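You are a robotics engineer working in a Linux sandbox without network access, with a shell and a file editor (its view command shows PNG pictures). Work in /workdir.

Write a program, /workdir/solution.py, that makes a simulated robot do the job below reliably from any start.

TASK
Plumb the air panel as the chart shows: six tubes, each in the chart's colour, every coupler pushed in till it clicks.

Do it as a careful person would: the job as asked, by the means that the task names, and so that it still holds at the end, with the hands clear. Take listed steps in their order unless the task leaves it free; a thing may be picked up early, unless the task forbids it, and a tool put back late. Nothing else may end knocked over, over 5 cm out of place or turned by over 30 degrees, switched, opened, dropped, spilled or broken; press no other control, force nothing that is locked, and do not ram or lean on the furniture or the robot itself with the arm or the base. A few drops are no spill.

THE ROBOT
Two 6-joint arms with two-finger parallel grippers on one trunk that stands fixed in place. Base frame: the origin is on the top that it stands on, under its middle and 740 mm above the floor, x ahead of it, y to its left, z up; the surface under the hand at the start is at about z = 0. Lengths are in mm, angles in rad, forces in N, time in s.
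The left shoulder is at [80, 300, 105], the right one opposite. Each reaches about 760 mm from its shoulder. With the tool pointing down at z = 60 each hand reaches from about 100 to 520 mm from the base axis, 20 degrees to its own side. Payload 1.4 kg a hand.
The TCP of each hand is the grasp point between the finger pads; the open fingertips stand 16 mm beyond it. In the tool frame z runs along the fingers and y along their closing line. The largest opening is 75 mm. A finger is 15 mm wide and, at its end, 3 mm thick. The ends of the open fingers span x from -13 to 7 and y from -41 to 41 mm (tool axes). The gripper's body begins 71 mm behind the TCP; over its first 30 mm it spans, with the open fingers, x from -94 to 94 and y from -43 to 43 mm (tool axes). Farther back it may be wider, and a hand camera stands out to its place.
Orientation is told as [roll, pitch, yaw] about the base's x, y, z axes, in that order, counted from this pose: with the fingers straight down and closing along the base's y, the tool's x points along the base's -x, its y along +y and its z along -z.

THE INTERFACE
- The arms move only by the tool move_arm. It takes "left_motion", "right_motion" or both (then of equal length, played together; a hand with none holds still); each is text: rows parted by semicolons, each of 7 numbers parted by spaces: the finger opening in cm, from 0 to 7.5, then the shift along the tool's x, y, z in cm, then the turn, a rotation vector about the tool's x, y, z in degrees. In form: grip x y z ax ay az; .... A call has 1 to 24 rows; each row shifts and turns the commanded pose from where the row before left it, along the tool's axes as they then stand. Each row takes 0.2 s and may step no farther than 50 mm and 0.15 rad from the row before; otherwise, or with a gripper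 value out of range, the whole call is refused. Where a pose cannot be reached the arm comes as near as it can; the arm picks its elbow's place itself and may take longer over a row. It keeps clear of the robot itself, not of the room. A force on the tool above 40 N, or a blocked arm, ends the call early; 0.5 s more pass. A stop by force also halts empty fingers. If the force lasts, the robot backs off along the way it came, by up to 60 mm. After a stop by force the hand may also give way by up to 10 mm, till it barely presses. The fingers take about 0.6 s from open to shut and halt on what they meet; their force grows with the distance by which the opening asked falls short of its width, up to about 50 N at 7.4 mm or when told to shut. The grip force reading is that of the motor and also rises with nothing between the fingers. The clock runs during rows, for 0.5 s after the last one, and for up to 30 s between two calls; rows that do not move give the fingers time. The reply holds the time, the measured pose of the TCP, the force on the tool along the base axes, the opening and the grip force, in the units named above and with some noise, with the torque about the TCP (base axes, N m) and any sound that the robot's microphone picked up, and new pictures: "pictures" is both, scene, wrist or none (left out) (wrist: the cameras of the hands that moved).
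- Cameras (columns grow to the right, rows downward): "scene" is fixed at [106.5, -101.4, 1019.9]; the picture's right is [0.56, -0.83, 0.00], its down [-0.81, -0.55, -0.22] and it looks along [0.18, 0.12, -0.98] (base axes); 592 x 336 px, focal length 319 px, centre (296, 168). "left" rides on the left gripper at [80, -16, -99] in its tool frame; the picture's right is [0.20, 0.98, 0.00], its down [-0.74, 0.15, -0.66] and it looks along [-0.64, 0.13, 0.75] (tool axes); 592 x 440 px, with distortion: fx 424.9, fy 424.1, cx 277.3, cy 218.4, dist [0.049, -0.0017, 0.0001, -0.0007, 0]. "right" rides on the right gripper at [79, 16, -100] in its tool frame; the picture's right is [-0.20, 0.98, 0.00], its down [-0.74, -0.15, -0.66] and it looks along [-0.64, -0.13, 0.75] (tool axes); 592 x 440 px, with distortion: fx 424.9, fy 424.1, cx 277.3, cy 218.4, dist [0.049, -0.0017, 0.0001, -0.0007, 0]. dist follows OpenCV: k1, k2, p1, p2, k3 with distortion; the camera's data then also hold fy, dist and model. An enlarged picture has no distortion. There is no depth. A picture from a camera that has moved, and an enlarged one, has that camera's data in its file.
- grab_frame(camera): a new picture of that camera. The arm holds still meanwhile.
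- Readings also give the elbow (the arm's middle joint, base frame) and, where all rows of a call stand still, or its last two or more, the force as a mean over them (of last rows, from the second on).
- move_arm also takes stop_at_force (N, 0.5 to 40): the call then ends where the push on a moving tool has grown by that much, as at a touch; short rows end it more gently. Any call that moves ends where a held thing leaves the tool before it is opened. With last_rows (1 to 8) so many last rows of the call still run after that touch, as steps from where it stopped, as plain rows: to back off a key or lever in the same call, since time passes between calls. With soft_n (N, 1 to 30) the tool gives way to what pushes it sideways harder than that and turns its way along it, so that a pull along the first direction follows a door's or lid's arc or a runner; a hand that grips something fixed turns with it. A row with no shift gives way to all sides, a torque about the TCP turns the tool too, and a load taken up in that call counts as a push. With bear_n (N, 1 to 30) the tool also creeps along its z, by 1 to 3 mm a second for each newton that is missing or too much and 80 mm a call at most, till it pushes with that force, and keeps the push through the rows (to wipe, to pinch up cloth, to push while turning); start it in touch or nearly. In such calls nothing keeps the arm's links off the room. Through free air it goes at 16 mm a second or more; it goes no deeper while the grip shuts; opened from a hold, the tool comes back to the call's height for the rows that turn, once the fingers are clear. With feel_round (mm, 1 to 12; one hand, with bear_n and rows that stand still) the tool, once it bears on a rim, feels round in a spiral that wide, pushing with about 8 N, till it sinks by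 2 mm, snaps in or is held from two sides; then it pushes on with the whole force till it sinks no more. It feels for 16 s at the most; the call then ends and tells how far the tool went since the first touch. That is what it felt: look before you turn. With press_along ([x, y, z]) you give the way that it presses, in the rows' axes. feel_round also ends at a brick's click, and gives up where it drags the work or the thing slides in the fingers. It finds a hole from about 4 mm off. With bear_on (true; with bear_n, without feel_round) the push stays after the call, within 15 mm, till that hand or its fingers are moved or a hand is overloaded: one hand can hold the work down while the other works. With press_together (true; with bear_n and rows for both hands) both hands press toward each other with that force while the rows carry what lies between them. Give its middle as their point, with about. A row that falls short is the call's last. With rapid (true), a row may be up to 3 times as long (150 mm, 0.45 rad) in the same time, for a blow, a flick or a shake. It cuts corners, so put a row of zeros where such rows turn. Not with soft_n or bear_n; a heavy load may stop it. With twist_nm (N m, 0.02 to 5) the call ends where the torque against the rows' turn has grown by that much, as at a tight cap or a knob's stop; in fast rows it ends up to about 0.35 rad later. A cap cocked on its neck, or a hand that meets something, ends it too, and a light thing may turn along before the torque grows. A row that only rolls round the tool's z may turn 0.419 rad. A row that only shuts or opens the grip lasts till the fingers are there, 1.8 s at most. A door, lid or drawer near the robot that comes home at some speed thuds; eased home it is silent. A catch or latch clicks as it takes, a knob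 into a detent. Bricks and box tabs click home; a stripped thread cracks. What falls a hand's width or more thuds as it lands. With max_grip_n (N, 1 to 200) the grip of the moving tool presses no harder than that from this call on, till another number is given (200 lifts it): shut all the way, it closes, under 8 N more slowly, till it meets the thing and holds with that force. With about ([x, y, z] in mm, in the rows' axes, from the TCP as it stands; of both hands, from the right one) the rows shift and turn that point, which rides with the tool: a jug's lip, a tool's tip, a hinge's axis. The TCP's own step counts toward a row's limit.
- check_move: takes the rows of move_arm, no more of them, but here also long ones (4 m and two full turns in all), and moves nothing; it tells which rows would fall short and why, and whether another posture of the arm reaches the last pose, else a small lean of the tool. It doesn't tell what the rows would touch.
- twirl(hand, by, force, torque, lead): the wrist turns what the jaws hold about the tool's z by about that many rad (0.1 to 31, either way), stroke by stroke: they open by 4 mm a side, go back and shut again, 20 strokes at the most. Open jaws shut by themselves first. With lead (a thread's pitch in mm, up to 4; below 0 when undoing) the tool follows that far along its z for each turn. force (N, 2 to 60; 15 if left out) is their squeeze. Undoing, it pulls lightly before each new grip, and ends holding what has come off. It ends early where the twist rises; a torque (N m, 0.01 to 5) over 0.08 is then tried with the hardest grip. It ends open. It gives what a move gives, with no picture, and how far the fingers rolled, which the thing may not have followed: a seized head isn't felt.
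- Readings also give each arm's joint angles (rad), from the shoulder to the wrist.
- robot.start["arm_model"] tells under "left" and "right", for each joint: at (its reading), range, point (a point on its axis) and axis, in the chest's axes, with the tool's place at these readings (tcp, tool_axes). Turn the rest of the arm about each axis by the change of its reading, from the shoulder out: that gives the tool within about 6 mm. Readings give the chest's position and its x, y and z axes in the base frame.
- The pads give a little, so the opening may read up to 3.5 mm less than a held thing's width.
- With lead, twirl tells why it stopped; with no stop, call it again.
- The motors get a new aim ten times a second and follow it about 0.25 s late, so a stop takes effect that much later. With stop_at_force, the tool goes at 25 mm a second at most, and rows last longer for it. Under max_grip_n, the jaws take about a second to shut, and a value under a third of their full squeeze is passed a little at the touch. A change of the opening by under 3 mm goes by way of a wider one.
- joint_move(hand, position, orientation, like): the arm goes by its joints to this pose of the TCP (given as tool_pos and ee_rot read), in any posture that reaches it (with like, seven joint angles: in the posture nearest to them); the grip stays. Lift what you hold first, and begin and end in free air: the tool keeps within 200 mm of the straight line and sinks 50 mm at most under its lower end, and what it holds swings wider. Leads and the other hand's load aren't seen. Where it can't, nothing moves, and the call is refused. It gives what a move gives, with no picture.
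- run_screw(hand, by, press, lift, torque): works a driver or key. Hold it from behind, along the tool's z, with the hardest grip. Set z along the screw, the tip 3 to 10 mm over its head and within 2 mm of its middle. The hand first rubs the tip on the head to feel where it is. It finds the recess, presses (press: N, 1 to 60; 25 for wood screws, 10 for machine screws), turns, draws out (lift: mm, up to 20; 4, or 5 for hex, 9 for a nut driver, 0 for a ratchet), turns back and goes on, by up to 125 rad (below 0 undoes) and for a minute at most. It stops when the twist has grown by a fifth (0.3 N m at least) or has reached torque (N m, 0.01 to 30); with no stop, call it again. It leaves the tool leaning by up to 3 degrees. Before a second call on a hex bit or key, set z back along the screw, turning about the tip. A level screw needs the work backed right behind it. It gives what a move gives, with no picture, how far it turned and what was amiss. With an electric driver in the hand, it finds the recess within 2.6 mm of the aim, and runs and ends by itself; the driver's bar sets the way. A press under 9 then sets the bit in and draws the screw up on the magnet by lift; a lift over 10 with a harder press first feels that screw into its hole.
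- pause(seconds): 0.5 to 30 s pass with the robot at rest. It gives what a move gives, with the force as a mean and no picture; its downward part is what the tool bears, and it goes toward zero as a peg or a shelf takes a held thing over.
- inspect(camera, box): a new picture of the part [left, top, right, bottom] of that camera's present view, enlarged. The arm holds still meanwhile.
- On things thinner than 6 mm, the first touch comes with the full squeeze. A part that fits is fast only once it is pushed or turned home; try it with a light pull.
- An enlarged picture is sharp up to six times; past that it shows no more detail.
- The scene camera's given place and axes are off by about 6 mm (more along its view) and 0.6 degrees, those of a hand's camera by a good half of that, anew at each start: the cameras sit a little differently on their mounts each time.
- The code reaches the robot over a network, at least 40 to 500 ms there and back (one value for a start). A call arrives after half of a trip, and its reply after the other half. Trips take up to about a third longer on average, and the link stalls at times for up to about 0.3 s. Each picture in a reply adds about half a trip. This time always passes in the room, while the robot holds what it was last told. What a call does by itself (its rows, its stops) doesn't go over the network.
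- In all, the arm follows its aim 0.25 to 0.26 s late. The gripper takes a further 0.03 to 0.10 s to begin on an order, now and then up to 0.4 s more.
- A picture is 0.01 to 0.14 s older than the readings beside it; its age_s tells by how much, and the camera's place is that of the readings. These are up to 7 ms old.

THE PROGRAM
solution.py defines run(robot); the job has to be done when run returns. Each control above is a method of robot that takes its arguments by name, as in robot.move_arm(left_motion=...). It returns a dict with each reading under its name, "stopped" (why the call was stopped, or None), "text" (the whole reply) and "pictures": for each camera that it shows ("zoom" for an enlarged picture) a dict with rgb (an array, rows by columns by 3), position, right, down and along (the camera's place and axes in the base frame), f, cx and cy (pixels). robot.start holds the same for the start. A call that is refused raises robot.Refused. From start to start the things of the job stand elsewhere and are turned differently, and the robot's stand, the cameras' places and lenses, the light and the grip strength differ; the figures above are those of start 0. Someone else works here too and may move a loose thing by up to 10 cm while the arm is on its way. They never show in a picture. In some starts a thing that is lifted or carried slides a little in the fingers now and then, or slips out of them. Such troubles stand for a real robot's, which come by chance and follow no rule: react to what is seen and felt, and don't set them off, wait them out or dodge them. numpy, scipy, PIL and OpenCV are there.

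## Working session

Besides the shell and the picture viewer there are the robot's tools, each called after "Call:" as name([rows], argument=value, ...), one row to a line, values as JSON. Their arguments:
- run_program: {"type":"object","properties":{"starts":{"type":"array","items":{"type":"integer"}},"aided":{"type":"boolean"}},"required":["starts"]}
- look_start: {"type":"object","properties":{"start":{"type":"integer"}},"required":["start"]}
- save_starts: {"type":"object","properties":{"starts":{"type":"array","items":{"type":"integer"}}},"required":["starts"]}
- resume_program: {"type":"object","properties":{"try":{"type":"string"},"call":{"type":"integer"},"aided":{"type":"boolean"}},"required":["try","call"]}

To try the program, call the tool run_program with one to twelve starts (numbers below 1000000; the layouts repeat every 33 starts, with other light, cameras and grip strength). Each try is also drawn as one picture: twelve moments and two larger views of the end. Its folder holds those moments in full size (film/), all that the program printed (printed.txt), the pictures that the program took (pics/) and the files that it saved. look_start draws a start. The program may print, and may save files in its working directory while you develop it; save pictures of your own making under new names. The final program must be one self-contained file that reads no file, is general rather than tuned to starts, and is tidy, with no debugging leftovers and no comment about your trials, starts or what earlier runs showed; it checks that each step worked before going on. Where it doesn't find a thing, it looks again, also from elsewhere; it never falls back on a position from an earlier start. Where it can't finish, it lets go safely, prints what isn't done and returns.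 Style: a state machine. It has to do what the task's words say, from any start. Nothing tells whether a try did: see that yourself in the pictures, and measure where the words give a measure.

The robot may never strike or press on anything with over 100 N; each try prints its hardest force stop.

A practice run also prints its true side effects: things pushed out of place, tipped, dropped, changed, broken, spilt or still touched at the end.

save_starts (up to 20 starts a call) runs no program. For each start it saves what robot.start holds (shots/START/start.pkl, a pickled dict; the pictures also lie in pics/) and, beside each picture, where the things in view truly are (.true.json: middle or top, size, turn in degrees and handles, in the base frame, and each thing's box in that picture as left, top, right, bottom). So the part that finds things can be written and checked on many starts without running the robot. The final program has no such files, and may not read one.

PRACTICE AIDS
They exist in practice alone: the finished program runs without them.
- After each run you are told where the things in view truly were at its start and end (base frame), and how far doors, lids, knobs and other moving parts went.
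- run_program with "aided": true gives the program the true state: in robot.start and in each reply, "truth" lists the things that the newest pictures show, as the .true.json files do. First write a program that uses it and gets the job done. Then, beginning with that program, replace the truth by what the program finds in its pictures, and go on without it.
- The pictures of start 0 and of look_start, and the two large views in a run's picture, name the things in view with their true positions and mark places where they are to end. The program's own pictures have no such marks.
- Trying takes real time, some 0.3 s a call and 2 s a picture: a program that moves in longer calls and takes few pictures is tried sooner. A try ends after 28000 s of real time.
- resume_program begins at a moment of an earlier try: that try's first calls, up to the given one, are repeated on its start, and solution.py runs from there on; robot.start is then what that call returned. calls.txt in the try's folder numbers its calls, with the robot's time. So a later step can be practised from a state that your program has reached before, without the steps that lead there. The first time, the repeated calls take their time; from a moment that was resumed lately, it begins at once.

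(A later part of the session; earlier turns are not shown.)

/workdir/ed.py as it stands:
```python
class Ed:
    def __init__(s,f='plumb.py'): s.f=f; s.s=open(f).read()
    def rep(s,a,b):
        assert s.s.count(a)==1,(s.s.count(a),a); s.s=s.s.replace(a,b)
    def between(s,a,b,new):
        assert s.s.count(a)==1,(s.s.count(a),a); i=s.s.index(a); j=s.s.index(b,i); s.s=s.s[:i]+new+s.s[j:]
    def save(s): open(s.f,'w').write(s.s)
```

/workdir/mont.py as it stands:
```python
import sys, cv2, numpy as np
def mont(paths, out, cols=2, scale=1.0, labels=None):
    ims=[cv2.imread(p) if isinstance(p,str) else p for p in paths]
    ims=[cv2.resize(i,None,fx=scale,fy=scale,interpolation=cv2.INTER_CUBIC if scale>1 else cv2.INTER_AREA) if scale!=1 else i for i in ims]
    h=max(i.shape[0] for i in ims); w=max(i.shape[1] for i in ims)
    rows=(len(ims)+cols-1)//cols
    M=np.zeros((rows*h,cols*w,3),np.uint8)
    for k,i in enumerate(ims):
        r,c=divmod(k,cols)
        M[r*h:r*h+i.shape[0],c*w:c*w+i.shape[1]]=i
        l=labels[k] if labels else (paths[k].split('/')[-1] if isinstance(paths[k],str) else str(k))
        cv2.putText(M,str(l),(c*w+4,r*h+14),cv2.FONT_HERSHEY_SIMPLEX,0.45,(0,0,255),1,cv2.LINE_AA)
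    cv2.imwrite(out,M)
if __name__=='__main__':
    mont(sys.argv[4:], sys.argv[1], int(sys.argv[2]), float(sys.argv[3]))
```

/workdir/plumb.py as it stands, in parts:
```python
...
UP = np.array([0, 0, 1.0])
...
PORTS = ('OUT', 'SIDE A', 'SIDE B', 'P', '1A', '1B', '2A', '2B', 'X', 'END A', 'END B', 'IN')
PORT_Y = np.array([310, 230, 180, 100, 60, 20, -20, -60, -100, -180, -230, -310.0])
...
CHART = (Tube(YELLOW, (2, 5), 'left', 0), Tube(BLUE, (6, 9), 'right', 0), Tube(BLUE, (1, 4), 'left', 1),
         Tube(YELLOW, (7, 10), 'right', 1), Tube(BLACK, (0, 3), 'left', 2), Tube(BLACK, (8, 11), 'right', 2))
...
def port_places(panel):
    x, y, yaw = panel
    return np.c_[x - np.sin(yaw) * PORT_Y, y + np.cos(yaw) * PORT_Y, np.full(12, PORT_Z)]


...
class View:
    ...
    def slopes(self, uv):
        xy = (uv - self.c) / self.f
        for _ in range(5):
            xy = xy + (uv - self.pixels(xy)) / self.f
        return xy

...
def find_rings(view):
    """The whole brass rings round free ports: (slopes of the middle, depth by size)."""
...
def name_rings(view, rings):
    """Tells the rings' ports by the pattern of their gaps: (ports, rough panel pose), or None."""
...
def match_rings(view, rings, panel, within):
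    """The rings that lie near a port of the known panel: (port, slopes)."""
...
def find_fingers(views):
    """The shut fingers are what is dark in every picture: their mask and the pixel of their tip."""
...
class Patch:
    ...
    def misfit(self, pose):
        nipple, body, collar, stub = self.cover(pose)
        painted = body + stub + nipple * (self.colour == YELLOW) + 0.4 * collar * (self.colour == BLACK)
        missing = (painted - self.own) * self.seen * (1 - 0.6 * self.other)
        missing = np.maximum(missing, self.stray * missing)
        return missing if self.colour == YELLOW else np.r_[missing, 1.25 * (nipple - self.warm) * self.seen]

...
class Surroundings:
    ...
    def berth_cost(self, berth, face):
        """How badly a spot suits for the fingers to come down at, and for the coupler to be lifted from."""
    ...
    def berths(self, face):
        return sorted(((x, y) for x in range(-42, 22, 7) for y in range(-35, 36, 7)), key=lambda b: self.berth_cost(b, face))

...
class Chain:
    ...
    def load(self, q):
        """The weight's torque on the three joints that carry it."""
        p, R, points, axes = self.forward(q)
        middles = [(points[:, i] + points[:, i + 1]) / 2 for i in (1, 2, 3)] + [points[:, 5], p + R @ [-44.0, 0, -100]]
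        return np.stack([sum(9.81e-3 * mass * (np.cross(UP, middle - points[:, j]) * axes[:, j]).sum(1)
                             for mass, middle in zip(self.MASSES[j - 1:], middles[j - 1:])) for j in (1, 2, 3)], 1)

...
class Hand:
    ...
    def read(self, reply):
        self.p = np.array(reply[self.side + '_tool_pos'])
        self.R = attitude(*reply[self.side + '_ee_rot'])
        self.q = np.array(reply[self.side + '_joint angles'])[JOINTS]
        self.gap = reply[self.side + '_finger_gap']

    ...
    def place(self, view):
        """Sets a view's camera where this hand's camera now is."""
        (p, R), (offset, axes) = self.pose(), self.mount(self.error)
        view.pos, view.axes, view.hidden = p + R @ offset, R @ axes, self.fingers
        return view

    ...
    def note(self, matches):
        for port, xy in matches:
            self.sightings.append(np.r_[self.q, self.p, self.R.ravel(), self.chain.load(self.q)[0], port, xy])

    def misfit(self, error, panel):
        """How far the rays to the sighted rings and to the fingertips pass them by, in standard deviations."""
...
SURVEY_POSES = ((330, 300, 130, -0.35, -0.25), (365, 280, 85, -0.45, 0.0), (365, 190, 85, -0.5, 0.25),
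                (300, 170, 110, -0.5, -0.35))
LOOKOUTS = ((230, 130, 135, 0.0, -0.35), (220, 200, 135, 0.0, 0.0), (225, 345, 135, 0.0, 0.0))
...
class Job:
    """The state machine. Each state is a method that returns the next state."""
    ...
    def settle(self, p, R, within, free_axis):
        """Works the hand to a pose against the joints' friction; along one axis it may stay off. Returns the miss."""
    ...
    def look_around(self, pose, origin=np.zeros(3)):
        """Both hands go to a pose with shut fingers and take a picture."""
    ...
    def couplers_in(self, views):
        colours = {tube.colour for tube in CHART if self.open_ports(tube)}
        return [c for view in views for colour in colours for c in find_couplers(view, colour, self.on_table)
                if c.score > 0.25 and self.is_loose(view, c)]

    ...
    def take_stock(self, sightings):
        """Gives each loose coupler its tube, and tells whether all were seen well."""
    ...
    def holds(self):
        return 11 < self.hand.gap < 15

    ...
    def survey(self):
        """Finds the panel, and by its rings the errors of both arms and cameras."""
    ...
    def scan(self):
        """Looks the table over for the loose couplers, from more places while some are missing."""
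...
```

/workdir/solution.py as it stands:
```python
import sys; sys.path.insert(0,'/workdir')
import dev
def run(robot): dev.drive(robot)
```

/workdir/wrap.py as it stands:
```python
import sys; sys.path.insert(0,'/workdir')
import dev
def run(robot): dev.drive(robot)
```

View /workdir/v/a.png

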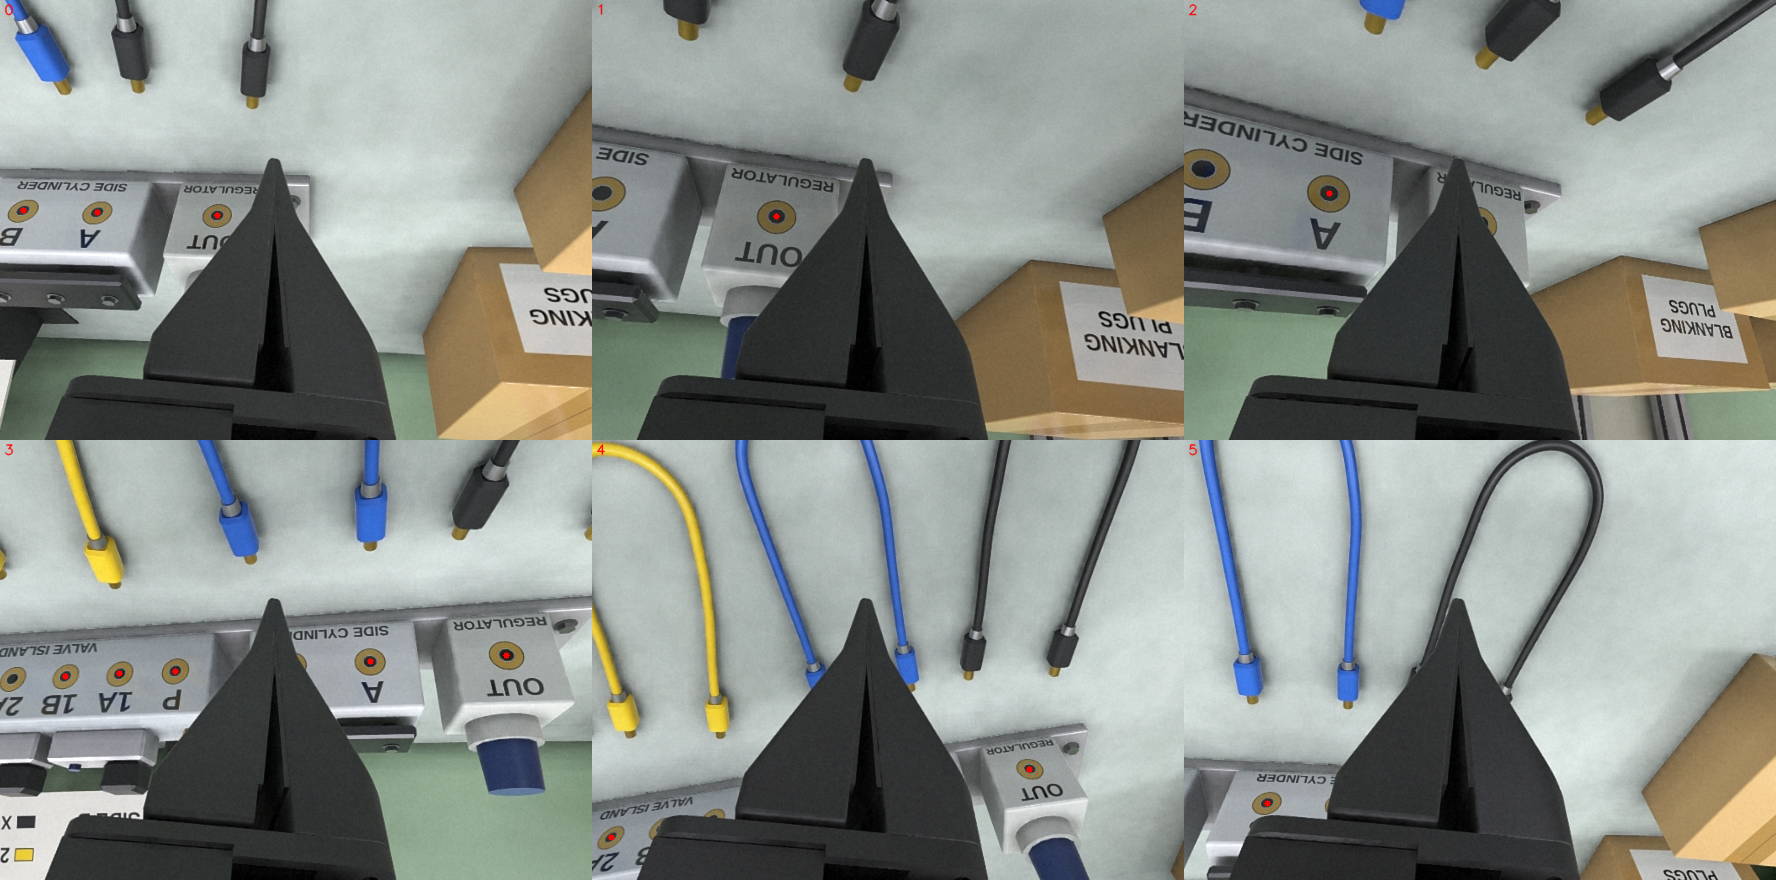

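```bash
cd /workdir && ls runs | tr '\n' ' '; echo; ls shots/0 shots/0/pics; python3 - <<'E'
import json
t=json.load(open('shots/0/pics/000_scene.true.json'))
for x in (t if isinstance(t,list) else t.get('things',t)): print(x)
E
```

```text
002_start1 004_start7 005_start40 006_start13 006_start2 006_start28 008_start2 009_start2 010_start2 011_start2 012_start2 013_start0 013_start22 013_start29 013_start32 013_start4 013_start7 014_start2 015_start2 016_start2 017_start2 018_start2 019_start15 019_start2 019_start4 020_start33 020_start37 020_start38 020_start40 020_start42 020_start47 020_start50 020_start51 020_start55 020_start60 020_start62 020_start63 021_start50 022_start33 022_start37 022_start38 022_start40 022_start42 022_start47 022_start50 022_start51 022_start55 022_start60 022_start62 022_start63 023_start67 023_start68 023_start69 023_start72 023_start74 023_start76 023_start77 023_start78 023_start79 023_start81 023_start82 023_start85 
shots/0:
pics
start.pkl

shots/0/pics:
000_left.json
000_left.png
000_left.true.json
000_right.json
000_right.png
000_right.true.json
000_scene.json
000_scene.png
000_scene.true.json
{'name': 'black air tube', 'centre': [247.0, 371.0, 4.0], 'corners': [[180.0, 369.0, 3.0], [318.0, 315.0, 7.0], [337.0, 376.0, 7.0], [195.0, 412.0, 3.0]], 'top_z': 7.0, 'box': [185, 101, 230, 140]}
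{'name': 'black coupler', 'centre': [356.0, 369.0, 7.0], 'size': [14.0, 14.0, 44.0], 'yaw': -108.0, 'tilt': 90, 'foot_top_z': [0.0, 14.0], 'box': [219, 94, 230, 103]}
{'name': 'black coupler', 'centre': [337.0, 308.0, 7.0], 'size': [14.0, 14.0, 44.0], 'yaw': -108.0, 'tilt': 90, 'foot_top_z': [0.0, 14.0], 'box': [230, 108, 241, 117]}
{'name': 'blue air tube', 'centre': [179.0, 155.0, 6.0], 'corners': [[117.0, 179.0, 3.0], [119.0, 128.0, 5.0], [261.0, 122.0, 9.0], [265.0, 186.0, 7.0]], 'top_z': 9.0, 'box': [225, 149, 267, 197]}
{'name': 'blue coupler', 'centre': [285.0, 186.0, 7.0], 'size': [14.0, 14.0, 44.0], 'yaw': -90.0, 'tilt': 90, 'foot_top_z': [0.0, 14.0], 'box': [251, 139, 260, 150]}
{'name': 'blue coupler', 'centre': [281.0, 122.0, 8.0], 'size': [14.0, 14.0, 44.0], 'yaw': -90.0, 'tilt': 87, 'foot_top_z': [-1.0, 16.0], 'box': [266, 151, 275, 162]}
{'name': 'yellow air tube', 'centre': [272.0, 102.0, 4.0], 'corners': [[207.0, 90.0, 3.0], [351.0, 57.0, 7.0], [361.0, 120.0, 7.0], [214.0, 135.0, 3.0]], 'top_z': 7.0, 'box': [254, 137, 299, 181]}
{'name': 'yellow coupler', 'centre': [380.0, 117.0, 7.0], 'size': [14.0, 14.0, 44.0], 'yaw': -100.0, 'tilt': 90, 'foot_top_z': [0.0, 14.0], 'box': [284, 128, 295, 139]}
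{'name': 'yellow coupler', 'centre': [370.0, 54.0, 7.0], 'size': [14.0, 14.0, 44.0], 'yaw': -99.0, 'tilt': 90, 'foot_top_z': [0.0, 14.0], 'box': [298, 141, 309, 152]}
{'name': 'blue air tube', 'centre': [226.0, -80.0, 4.0], 'corners': [[162.0, -62.0, 3.0], [165.0, -108.0, 3.0], [313.0, -106.0, 7.0], [308.0, -42.0, 7.0]], 'top_z': 7.0, 'box': [295, 178, 335, 228]}
{'name': 'blue coupler', 'centre': [328.0, -41.0, 7.0], 'size': [14.0, 14.0, 44.0], 'yaw': -86.0, 'tilt': 90, 'foot_top_z': [0.0, 14.0], 'box': [316, 167, 324, 179]}
{'name': 'blue coupler', 'centre': [333.0, -104.0, 7.0], 'size': [14.0, 14.0, 44.0], 'yaw': -86.0, 'tilt': 90, 'foot_top_z': [0.0, 14.0], 'box': [333, 177, 342, 189]}
{'name': 'yellow air tube', 'centre': [271.0, -228.0, 7.0], 'corners': [[214.0, -206.0, 10.0], [221.0, -264.0, 10.0], [356.0, -250.0, 7.0], [348.0, -186.0, 7.0]], 'top_z': 11.0, 'box': [342, 194, 381, 243]}
{'name': 'yellow coupler', 'centre': [368.0, -184.0, 7.0], 'size': [14.0, 14.0, 44.0], 'yaw': -83.0, 'tilt': 90, 'foot_top_z': [0.0, 14.0], 'box': [361, 182, 368, 194]}
{'name': 'yellow coupler', 'centre': [376.0, -248.0, 7.0], 'size': [14.0, 14.0, 44.0], 'yaw': -83.0, 'tilt': 90, 'foot_top_z': [0.0, 14.0], 'box': [379, 191, 387, 204]}
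{'name': 'black air tube', 'centre': [201.0, -239.0, 4.0], 'corners': [[136.0, -226.0, 3.0], [142.0, -271.0, 3.0], [289.0, -259.0, 7.0], [279.0, -195.0, 7.0]], 'top_z': 7.0, 'box': [334, 213, 372, 267]}
```

View /workdir/shots/0/pics/000_scene.png

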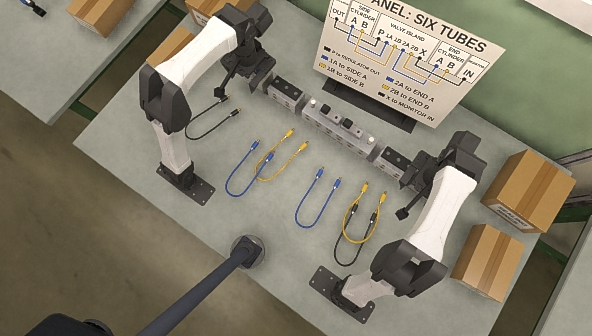

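```bash
cd /workdir && cat > a_.py <<'E'
import cv2,json,numpy as np,pickle
from mont import mont
ims=[];lab=[]
for s in range(33):
    st=pickle.load(open(f'shots/{s}/start.pkl','rb')); p=st['pictures']['scene']
    A=np.c_[p['right'],p['down'],p['along']]; pos=np.array(p['position'])
    # rectify onto the chart's plane (leaning board behind the panel)
    ys=np.arange(330,-330,-2.2); ts=np.arange(300,0,-2.2)
    Y,T=np.meshgrid(ys,ts)
    P=np.stack([545+T*0.35,Y,30+T*0.93],-1)
    C=(P-pos)@A; uv=C[...,:2]/C[...,2:]*p['f']+[p['cx'],p['cy']]
    im=cv2.remap(p['rgb'][...,::-1],uv[...,0].astype(np.float32),uv[...,1].astype(np.float32),cv2.INTER_CUBIC)
    ims.append(im); lab.append(str(s))
mont(ims,'v/a.png',5,1.25,lab)
E
python3 a_.py
```

```text
(no output)
```

View /workdir/v/a.png

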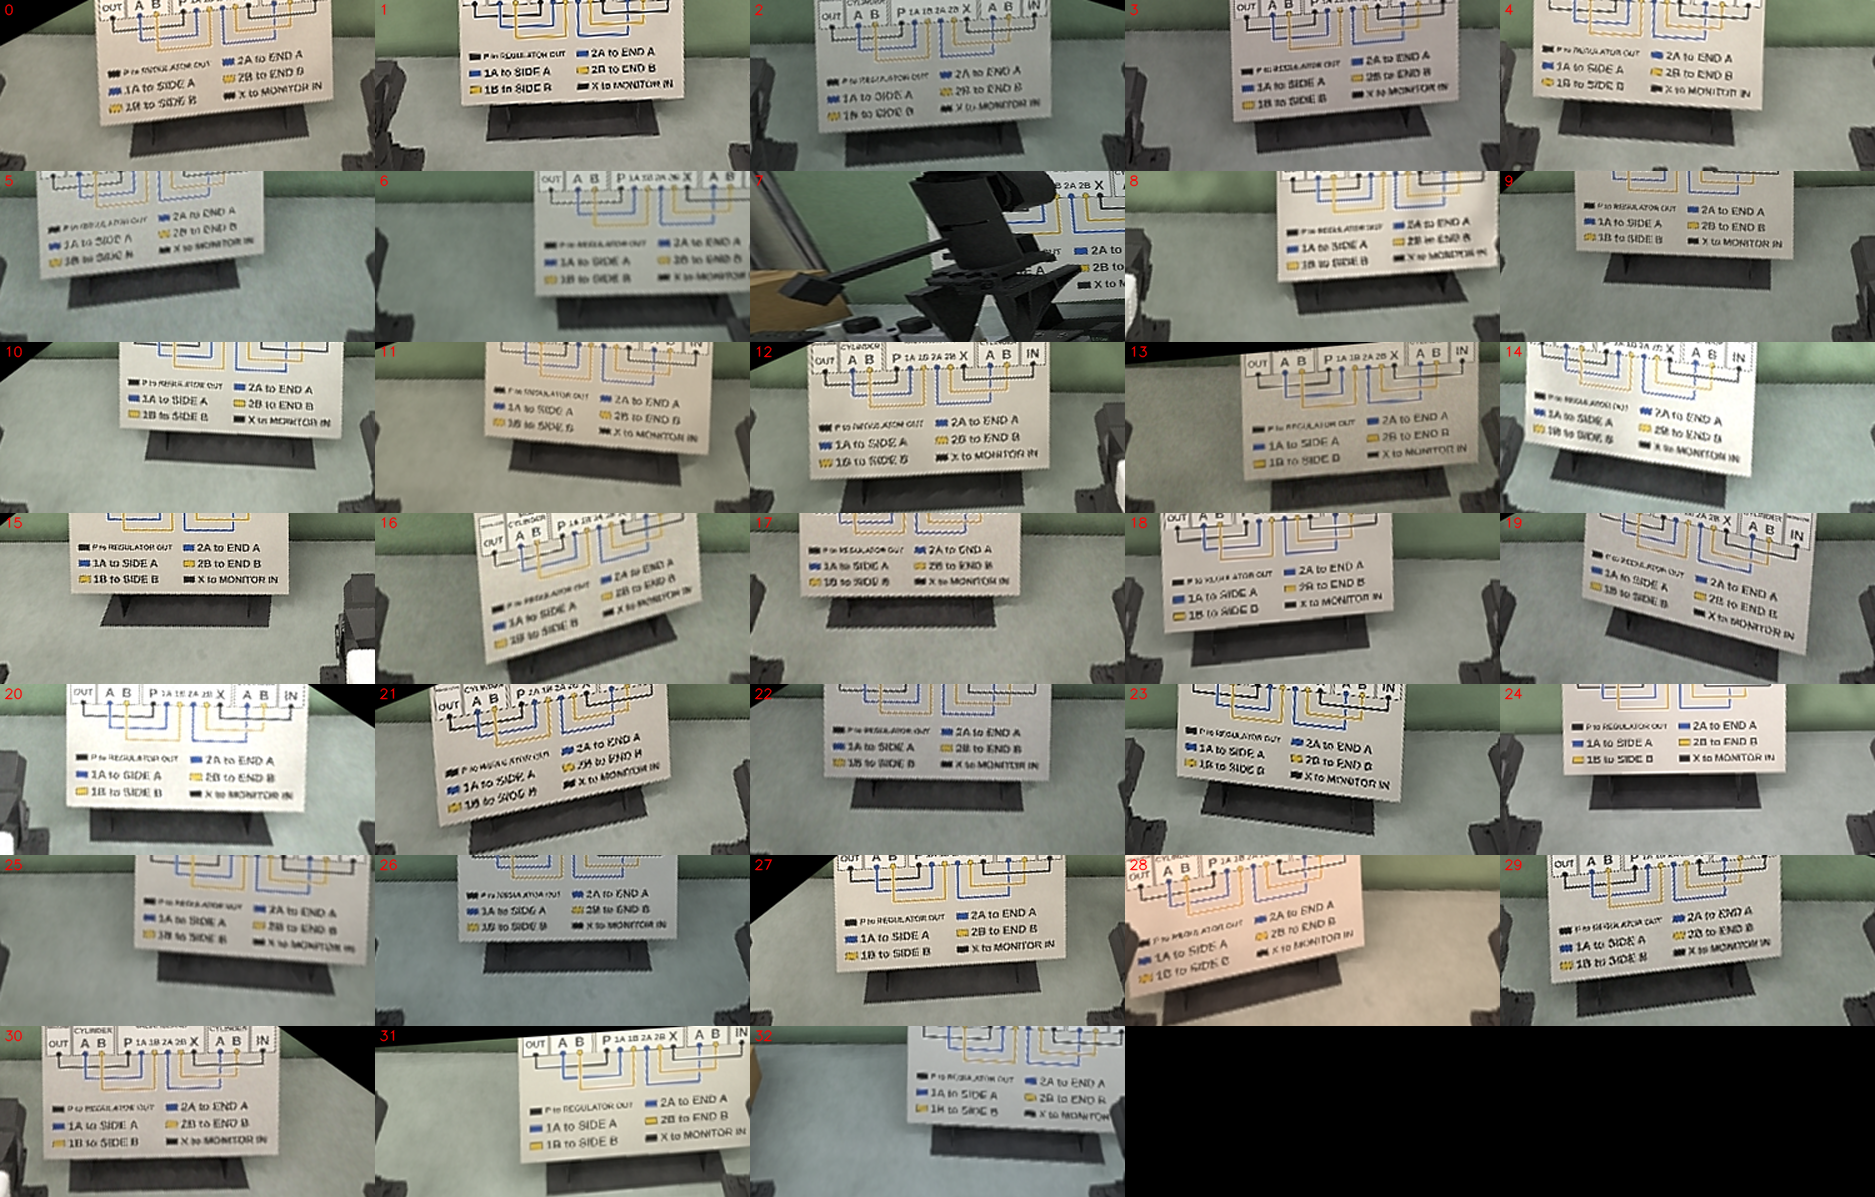

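```bash
cd /workdir && cp plumb.py plumb_v4.py && cat > a_.py <<'E'
from ed import Ed
e=Ed()
e.between('def name_rings(','def match_rings(','''def name_rings(view, rings, panel=None):
    """Tells the rings' ports by the pattern of their gaps, and by the panel's rough pose if that is known.

    Returns the ports and the panel's pose that follows from them, or None.
    """
    if len(rings) < (4 if panel is None else 3):
        return None
    P = view.pos + np.array([np.r_[xy, 1] * depth for xy, depth in rings]) @ view.axes.T
    along = np.linalg.svd(P - P.mean(0))[2][0]
    spots = (P - P.mean(0)) @ along * np.sign(along[1])
    shifts = np.arange(-150, 151, 2.0) if panel is None else panel[1] + np.arange(-50, 51, 2.0)
    y = np.array([P[:, 1].mean() - shift + spots * scale for shift in shifts for scale in np.linspace(0.95, 1.05, 5)])
    options = np.abs(y[..., None] - PORT_Y).argmin(-1)
    costs = np.sqrt(np.mean((y - PORT_Y[options]) ** 2, axis=1))
    ports = options[costs.argmin()]
    rival = costs[(options != ports).any(1)].min(initial=np.inf)
    if costs.min() > 4 or rival < 2 * costs.min() + 2 or len(set(ports)) < len(ports):
        return None
    return ports, np.r_[P[:, 0].mean(), (P[:, 1] - PORT_Y[ports]).mean(), 0]


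''')
e.between('SURVEY_POSES = (','LOOKOUTS = ((230','''SURVEY_POSES = ((300, 170, 110, -0.5, -0.35), (365, 190, 85, -0.5, 0.25), (365, 280, 85, -0.45, 0.0),
                (330, 300, 130, -0.35, -0.25))
SPARE_SURVEY_POSES = ((310, 130, 120, -0.45, -0.15), (320, 220, 105, -0.45, -0.5), (350, 130, 90, -0.5, 0.0),
                      (290, 240, 125, -0.45, 0.0))
''')
e.between('    def survey(self):','        for hand in self.hands.values():\n            views = [view','''    def survey(self):
        """Finds the panel, and by its rings the errors of both arms and cameras."""
        shots = []
        for count, pose in enumerate(SURVEY_POSES + LOOKOUTS + SPARE_SURVEY_POSES, 1):
            shift = 0 if self.panel is None or pose in LOOKOUTS else self.panel[1]
            for hand, picture in self.look_around(pose, np.array([0, shift, 0])):
                view = hand.view(picture)
                shots.append((hand, self.reply, view, find_rings(view)))
            guesses = [named[1] for _, _, view, rings in shots if (named := name_rings(view, rings))]
            if guesses:
                self.panel = np.median(guesses, axis=0)
                self.note_rings(shots, lambda view, rings: named_rings(view, rings, self.panel))
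            if count >= len(SURVEY_POSES + LOOKOUTS) and all(len(hand.sightings) >= 12 for hand in self.hands.values()):
                break
        if any(len(hand.sightings) < 6 for hand in self.hands.values()):
            print('The panel was not found.')
            return self.finish
''')
e.save()
E
python3 a_.py; python3 --version; grep -n "def survey" -A48 plumb.py; grep -n "1A" -A14 runs/023_start69/log.txt | sed -n 1,22p
```

```text
Python 3.13.15
941:    def survey(self):
942-        """Finds the panel, and by its rings the errors of both arms and cameras."""
943-        shots = []
944-        for count, pose in enumerate(SURVEY_POSES + LOOKOUTS + SPARE_SURVEY_POSES, 1):
945-            shift = 0 if self.panel is None or pose in LOOKOUTS else self.panel[1]
946-            for hand, picture in self.look_around(pose, np.array([0, shift, 0])):
947-                view = hand.view(picture)
948-                shots.append((hand, self.reply, view, find_rings(view)))
949-            guesses = [named[1] for _, _, view, rings in shots if (named := name_rings(view, rings))]
950-            if guesses:
951-                self.panel = np.median(guesses, axis=0)
952-                self.note_rings(shots, lambda view, rings: named_rings(view, rings, self.panel))
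953-            if count >= len(SURVEY_POSES + LOOKOUTS) and all(len(hand.sightings) >= 12 for hand in self.hands.values()):
954-                break
955-        if any(len(hand.sightings) < 6 for hand in self.hands.values()):
956-            print('The panel was not found.')
957-            return self.finish
958-        for hand in self.hands.values():
959-            views = [view for owner, _, view, _ in shots if owner is hand]
960-            hand.fingers, tip = find_fingers(views)
961-            hand.tip_slopes = views[0].slopes(tip)
962-        self.panel = np.median(guesses, axis=0)
963-        self.recalibrate()
964-        for hand in self.hands.values():
965-            hand.sightings = []
966-        for hand, reply, view, rings in shots:
967-            hand.read(reply)
968-            hand.note(match_rings(hand.place(view), rings, self.panel, 15))
969-        self.recalibrate()
970-        for hand, reply, view, _ in shots:
971-            hand.read(reply)
972-            hand.place(view)
973-        complete = self.take_stock(self.couplers_in(view for _, _, view, _ in shots[2 * len(SURVEY_POSES):]))
974-        return self.choose if complete else self.scan
975-
976-    def scan(self):
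977-        """Looks the table over for the loose couplers, from more places while some are missing."""
978-        sightings = []
979-        for count, pose in enumerate(LOOKOUTS + SPARE_LOOKOUTS, 1):
980-            sightings += self.couplers_in(hand.view(picture) for hand, picture in self.look_around(pose))
981-            if count >= len(LOOKOUTS) and self.take_stock(sightings):
982-                break
983-        return self.choose
984-
985-    def check_ports(self):
986-        """Looks at the panel from above. An empty port is open again; a coupler that is not home is taken anew."""
987-        origin, facing = at_height(self.panel, 0), turn(self.panel[2] * UP)
988-        views = [hand.view(picture) for pose in PORT_LOOKOUTS for hand, picture in self.look_around(pose, origin)]
989-        self.checked, self.doubt, hanging = True, False, []
94:[71 t=137] approach 1A
95-   hover [361.   93.6] -20.5 0.64 0.26 (-0.47, 0) dip 0 
96-   T [352.0, 102.0, 7.0] -20.0 90
97-[76 t=141] grasp 
98-   grip (7, -21, 0) [ 3.3 -2.7  2.2] 12.7
99-[79 t=147] carry 
100-   held [-2.1  0.  15.8] slid 1.5
101-   T [387.0, 0.0, 40.0] 0.0 95
102-[80 t=149] insert 
103-   before [-7.5  0.4  0.3]
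104-   push (12, 14) [16.9  1.  -1. ] [-9.6, -4.2, -1.6] snap
105-[82 t=154] release 
106:plugged 1A
107-[83 t=157] choose 
108-[83 t=157] approach SIDE A
109-   hover [386.5 150.4] 35.1 0.97 0.02 (-0.47, 0) dip 1 
110-   hover [388.3 150.9] 37.2 0.92 0.03 (-0.47, 0) dip 1 
111-   T [378.0, 160.0, 7.0] 38.0 90
112-[88 t=162] grasp 
113-   grip (0, 0, 0) [ 0.4 -0.5 -0.4] 12.7
114-[90 t=166] carry 
115-   held [-7.   0.  15.2] slid 0.0
```

```bash
cd /workdir && cat > a_.py <<'E'
from ed import Ed
e=Ed()
e.between('def name_rings(','def match_rings(','''def name_rings(view, rings, panel=None):
    """Tells the rings' ports by the pattern of their gaps, helped by the panel's rough pose if that is known.

    Returns (port, slopes) for each ring and the panel's pose that follows from them; no rings if the pattern is unclear.
    """
    if len(rings) < (4 if panel is None else 3):
        return [], None
    P = view.pos + np.array([np.r_[xy, 1] * depth for xy, depth in rings]) @ view.axes.T
    along = np.linalg.svd(P - P.mean(0))[2][0]
    spots = (P - P.mean(0)) @ along * np.sign(along[1])
    shifts = np.arange(-150, 151, 2.0) if panel is None else panel[1] + np.arange(-50, 51, 2.0)
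    y = np.array([P[:, 1].mean() - shift + spots * scale for shift in shifts for scale in np.linspace(0.95, 1.05, 5)])
    options = np.abs(y[..., None] - PORT_Y).argmin(-1)
    costs = np.sqrt(np.mean((y - PORT_Y[options]) ** 2, axis=1))
    ports = options[costs.argmin()]
    rival = costs[(options != ports).any(1)].min(initial=np.inf)
    if costs.min() > 4 or rival < 2 * costs.min() + 2 or len(set(ports)) < len(ports):
        return [], None
    return [(port, xy) for port, (xy, _) in zip(ports, rings)], np.r_[P[:, 0].mean(), (P[:, 1] - PORT_Y[ports]).mean(), 0]


''')
e.between('    def survey(self):','    def scan(self):','''    def survey(self):
        """Finds the panel, and by its rings the errors of both arms and cameras."""
        hands, shots, guesses = self.hands.values(), [], []
        for count, pose in enumerate(SURVEY_POSES + LOOKOUTS + SPARE_SURVEY_POSES, 1):
            shift = self.panel[1] if guesses and pose not in LOOKOUTS else 0
            for hand, picture in self.look_around(pose, np.array([0, shift, 0])):
                view = hand.view(picture)
                rings = find_rings(view)
                shots.append(Shot(hand, self.reply, view, rings))
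                named, guess = name_rings(view, rings)
                if named:
                    guesses.append(guess)
                    self.panel = np.median(guesses, axis=0)
            self.note_rings(shots, lambda shot: name_rings(shot.view, shot.rings, self.panel)[0])
            if count >= len(SURVEY_POSES + LOOKOUTS) and all(len(hand.sightings) >= 12 for hand in hands):
                break
        if any(len(hand.sightings) < 6 for hand in hands):
            print('The panel was not found.')
            return self.finish
        for hand in hands:
            views = [shot.view for shot in shots if shot.hand is hand]
            hand.fingers, tip = find_fingers(views)
            hand.tip_slopes = views[0].slopes(tip)
        self.recalibrate()
        self.note_rings(shots, lambda shot: match_rings(shot.view, shot.rings, self.panel, 15))
        self.recalibrate()
        self.note_rings(shots, lambda shot: match_rings(shot.view, shot.rings, self.panel, 8))
        complete = self.take_stock(self.couplers_in(shot.view for shot in shots[2 * len(SURVEY_POSES):]))
        return self.choose if complete else self.scan

''')
e.rep('''    def recalibrate(self):
''','''    def note_rings(self, shots, match):
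        """Places the shots' cameras by the present errors, and makes the rings that match names the hands' sightings."""
        for hand in self.hands.values():
            hand.sightings = []
        for shot in shots:
            shot.hand.read(shot.reply)
            shot.hand.place(shot.view)
            shot.hand.note(match(shot))

    def recalibrate(self):
''')
e.rep('''def mirrored(pose, side):''','''@dataclass
class Shot:
    """A picture of the survey, with the readings beside it and the rings in it."""
    hand: Hand
    reply: dict
    view: View
    rings: list


def mirrored(pose, side):''')
e.save()
E
python3 a_.py
cat > t3.py <<'E'
# replays recorded survey pictures through the survey state
import sys,dev,plumb,numpy as np,pickle
from plumb import *
plumb.SURVEY_POSES=((330, 300, 130, -0.35, -0.25), (365, 280, 85, -0.45, 0.0), (365, 190, 85, -0.5, 0.25),(300, 170, 110, -0.5, -0.35))
for run in sys.argv[1:]:
    L=dev.load(run); R=[r for n,s,r in L if s=='survey' and r['pictures']]
    class Rb: start=L[0][2]
    job=Job(Rb); it=iter(R); k=[0]
    def look(pose,origin=None):
        job.reply=next(it); k[0]+=1
        for h in job.hands.values(): h.read(job.reply)
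        return [(h,job.reply['pictures'][h.side]) for h in job.hands.values()]
    job.look_around=look
    try: nx=job.survey()
    except StopIteration: print(run,'wants more',[len(h.sightings) for h in job.hands.values()]); continue
    print(run,k,nx.__name__,job.panel)
    for h in job.hands.values(): print('  ',h.side,len(h.sightings),np.degrees(h.error[:9]),h.error[9:12],'rms %.2f'%np.std(h.misfit(h.error,job.panel)[15:]))
E
python3 t3.py 023_start74 023_start85 023_start69 023_start72
```

```text
stock al330,291/-4(0.96,0.00) al324,230/-6(0.97,0.00) ul327,181/3(0.95,0.00) ul332,119/4(0.93,0.01) ll349,38/-10(1.00,0.01) ll334,-22/-10(0.99,0.01) ur333,-65/5(0.91,0.02) ur342,-127/8(0.93,0.00) lr359,-215/-18(1.01,0.01) lr337,-276/-18(0.98,0.01) ar366,-330/18(0.95,0.00) ar390,-389/17(0.95,0.00)
023_start74 [11] choose [429.63 -42.73   0.04]
   left 21 [-1.97 -0.38  0.68  5.18  0.98  0.4   0.03  0.23  0.32] [ 2.12  1.57 -5.88] rms 0.77
   right 42 [ 2.58  0.01 -0.15  0.59 -0.83 -2.48  0.04  0.04  0.32] [ 0.61 -3.07 -3.49] rms 0.66
stock al294,349/30(0.99,0.00) al325,294/28(0.95,0.00) ul336,247/3(0.94,0.01) ul338,184/3(0.93,0.00) ll318,86/-2(1.00,0.01) ur397,27/1(0.94,0.01) ll315,19/-1(1.00,0.02) ur393,-34/-2(0.92,0.02) lr374,-132/0(0.98,0.01) lr374,-196/0(0.96,0.01) ar405,-303/-2(0.94,0.00) ar401,-366/-3(0.95,0.00)
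023_start85 [10] choose [434.61   1.45   0.04]
   left 25 [-1.74 -0.48  0.82  3.04 -0.46 -1.07  0.05  0.14  0.18] [-1.96  1.4  -1.06] rms 0.64
   right 37 [ 2.86 -0.34  0.   -0.78  1.92 -1.66  0.11 -0.04  0.4 ] [ 1.88 -0.5  -4.19] rms 0.64
stock al421,318/-5(0.94,0.01) al414,254/-4(0.96,0.01) ul383,153/-20(0.90,0.01) ul360,93/-21(0.91,0.02) ll351,37/-13(0.99,0.01) ll336,-24/-12(0.98,0.01) ur383,-67/1(0.94,0.02) ur387,-131/1(0.99,0.02) lr328,-241/-7(0.96,0.01) lr319,-306/-9(0.97,0.02) ar371,-372/11(0.95,0.00) ar387,-434/12(0.96,0.01)
023_start69 [7] choose [448.5  -70.83  -0.03]
   left 22 [ 1.21  0.31 -0.77 -2.96 -1.02  1.29  0.    0.02  0.41] [ 0.55 -3.09 -4.78] rms 0.38
   right 31 [-1.32 -0.2  -0.06  0.17  1.16  3.38  0.06  0.06  0.09] [ 2.22  0.83 -6.64] rms 0.65
stock al349,288/-7(0.95,0.00) al340,225/-9(0.96,0.00) ul287,162/5(0.94,0.00) ul293,100/6(1.01,0.02) ll310,41/26(1.05,0.00) ll338,-16/25(1.01,0.00) ur357,-71/9(0.92,0.01) lr289,-108/13(0.99,0.01) ur366,-134/8(0.92,0.00) lr296,-172/11(0.98,0.01) ar374,-343/-16(0.95,0.00) ar355,-404/-17(0.96,0.00)
023_start72 [10] choose [446.51 -48.14   0.04]
   left 24 [-3.36  0.34 -0.7   2.83 -3.49  0.31  0.05  0.08  0.54] [-4.79  0.99 -1.83] rms 0.44
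   right 42 [ 2.34 -0.34 -0.4  -2.73  0.51 -3.1   0.06  0.04  0.16] [ 3.79 -3.23 -2.48] rms 0.55
```

```bash
cd /workdir && cat > a_.py <<'E'
import glob,re,numpy as np
from plumb import *
for f in sorted(glob.glob('runs/02[23]_*/log.txt')):
    T=open(f).read(); st=re.search(r'^stock (.*)',T,re.M)[1]; pan=np.array(re.search(r'^panel \[(.*)\]',T,re.M)[1].split(),float)
    P=port_places(pan); out=[]
    for m in re.finditer(r'(\w\w)(-?\d+),(-?\d+)/(-?\d+)',st):
        x,y,h=map(float,m.groups()[1:]); col='ulab'.find(m[1][0]); col={'u':0,'l':1,'a':2}[m[1][0]]
        tube=[t for t in CHART if t.colour==col and t.side[0]==m[1][1]][0]
        for t in CHART:
            for p in t.ports:
                if x>P[p,0]-75 and abs(y-P[p,1])<25 and t.layer<=tube.layer and (t.side==tube.side or 1):
                    out.append('%s(%d,%d,h%d)<%s%s'%(m[1],x-P[p,0],y-P[p,1],h,PORTS[p],'*' if t is tube else ''))
    print(f[5:-8],re.search(r'tries \[(.*?)\]',T,re.S)[1].replace(' ',''),' '.join(out))
E
python3 a_.py
```

```text
022_start33 1.1.1.1.1.11.1.1.1.1.1.1. lr(-70,-7,h6)<END B*
022_start37 1.1.1.1.1.4.1.1.1.1.1.1. ur(-46,-8,h4)<1B lr(-68,17,h16)<END A lr(-51,6,h16)<END B*
022_start38 1.1.11.1.1.1.1.1.1.1.1.1. al(-61,14,h13)<OUT* ar(-70,-11,h13)<IN*
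022_start40 1.1.1.1.1.9.1.1.1.1.1.1. al(-68,5,h27)<OUT* ul(-41,14,h-21)<SIDE A* ul(-72,6,h-14)<SIDE B ll(-70,-18,h0)<1B* ll(-71,21,h0)<2A ur(-68,-10,h0)<2A*
022_start42 1.1.1.1.1.1.1.1.1.1.1.11. ur(-42,-10,h-2)<2A*
022_start47 1.1.1.1.1.1.1.1.1.1.1.1. 
022_start50 1.1.1.1.1.1.1.1.1.1.1.1. ll(-47,14,h-1)<1B*
022_start51 1.1.1.1.1.1.1.2.1.1.1.1. ll(-54,14,h17)<1B* ur(-74,-6,h15)<2A*
022_start55 1.1.1.1.1.1.1.1.1.1.1.1. ar(-61,-18,h6)<IN*
022_start60 1.1.1.1.1.1.1.1.1.1.11.1. ul(-67,12,h6)<SIDE B
022_start62 2.1.1.2.1.1.1.1.1.1.1.1. ul(-48,9,h-27)<SIDE A* ur(-71,5,h-5)<2A* ar(-72,-17,h13)<IN*
022_start63 2.1.1.3.1.3.1.1.1.1.1.1. ul(-68,22,h-12)<SIDE B lr(-66,-12,h9)<END B*
023_start67 1.1.1.1.1.1.1.1.11.1.1.1. 
023_start68 1.1.1.1.1.1.1.1.1.1.1.1. ul(-65,5,h12)<SIDE B ll(-74,-9,h-8)<1B*
023_start69 2.1.1.1.1.1.1.1.1.1.1.1. al(-43,14,h-4)<OUT* ul(-72,-6,h-20)<SIDE A* ur(-66,-16,h1)<1B ur(-64,23,h1)<2A* ar(-68,8,h11)<IN*
023_start72 1.1.1.1.1.1.1.2.1.1.1.1. 
023_start74 0.0.63.10.0.62.51.1.0.2.1.0. ul(-68,-19,h2)<SIDE A* lr(-60,-10,h-13)<1A
023_start76 1.1.1.1.1.1.1.1.1.1.1.1. 
023_start77 1.1.1.1.11.1.1.1.1.1.1.1. al(-72,-17,h31)<OUT* lr(-74,8,h-17)<END A
023_start78 1.1.1.1.1.1.1.1.1.1.1.1. 
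023_start79 1.1.1.1.1.1.1.1.1.1.1.1. ul(-74,-4,h-22)<SIDE A* ll(-60,23,h14)<1B* lr(-67,13,h11)<END A lr(-54,1,h11)<END B* ar(-69,-6,h9)<IN*
023_start81 1.1.1.1.1.1.1.1.1.1.1.1. ur(-44,-13,h-21)<2A*
023_start82 1.1.1.1.1.1.1.1.1.1.1.1. ar(-61,24,h-30)<IN*
023_start85 1.1.1.1.11.1.7.1.1.1.1.1. ur(-36,5,h1)<1B ur(-42,-15,h-2)<2A* lr(-67,-17,h0)<END A ar(-42,5,h-2)<IN*
```

```bash
cd /workdir && cat > a_.py <<'E'
from ed import Ed
e=Ed()
e.rep('''    def berths(self, face):
        return sorted(((x, y) for x in range(-42, 22, 7) for y in range(-35, 36, 7)), key=lambda b: self.berth_cost(b, face))
''','''    def berths(self, face, failed):
        """The spots round the coupler, the best first; those near one that has failed come later."""
        def cost(berth):
            return self.berth_cost(berth, face) + sum(0.3 * np.exp(-np.sum(np.subtract(berth, f) ** 2) / 800) for f in failed)

        return sorted(((x, y) for x in range(-42, 22, 7) for y in range(-35, 36, 7)), key=cost)
''')
e.rep('''around.berths(self.panel[0])[:6] if not any(berth)
                                   or self.can_work_at''','''around.berths(self.panel[0], self.failed[self.port])[:6]
                                   if not any(berth) or self.can_work_at''')
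e.rep('''        self.port = self.target = self.hand = self.grip = None
''','''        self.failed = [[] for _ in PORTS]      # for each port, the berths from which its coupler could not be reached
        self.port = self.target = self.hand = self.grip = None
''')
e.rep('''        if self.settle(landing + over, R, 2.0, UP) > 8:
            return self.let_go
''','''        if self.settle(landing + over, R, 2.0, UP) > 8:
            self.failed[self.port].append(self.berth)
            return self.let_go
''')
e.rep('''        if not self.holds():
            return self.let_go
        self.held = (''','''        if not self.holds():
            if p1[2] > p[2] + 5:
                self.failed[self.port].append(self.berth)
            return self.let_go
        self.held = (''')
e.rep('''    def tube_height(self, colour, places):''','''    def lie_under(self, port):
        """The loose couplers that a coupler in this port would stand over."""
        x, y, _ = port_places(self.panel)[port]
        return [c for c in self.loose if c.place[0] > x - 62 and abs(c.place[1] - y) < 22]

    def tube_height(self, colour, places):''')
e.rep('''                if len(ends) == 2:      # the first''','''                cost += 30 * any(other is not coupler for other in self.lie_under(port))
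                if len(ends) == 2:      # the first''')
e.save()
E
python3 a_.py; python3 -c "import plumb"; cmp solution.py wrap.py
```

```text
(no output)
```

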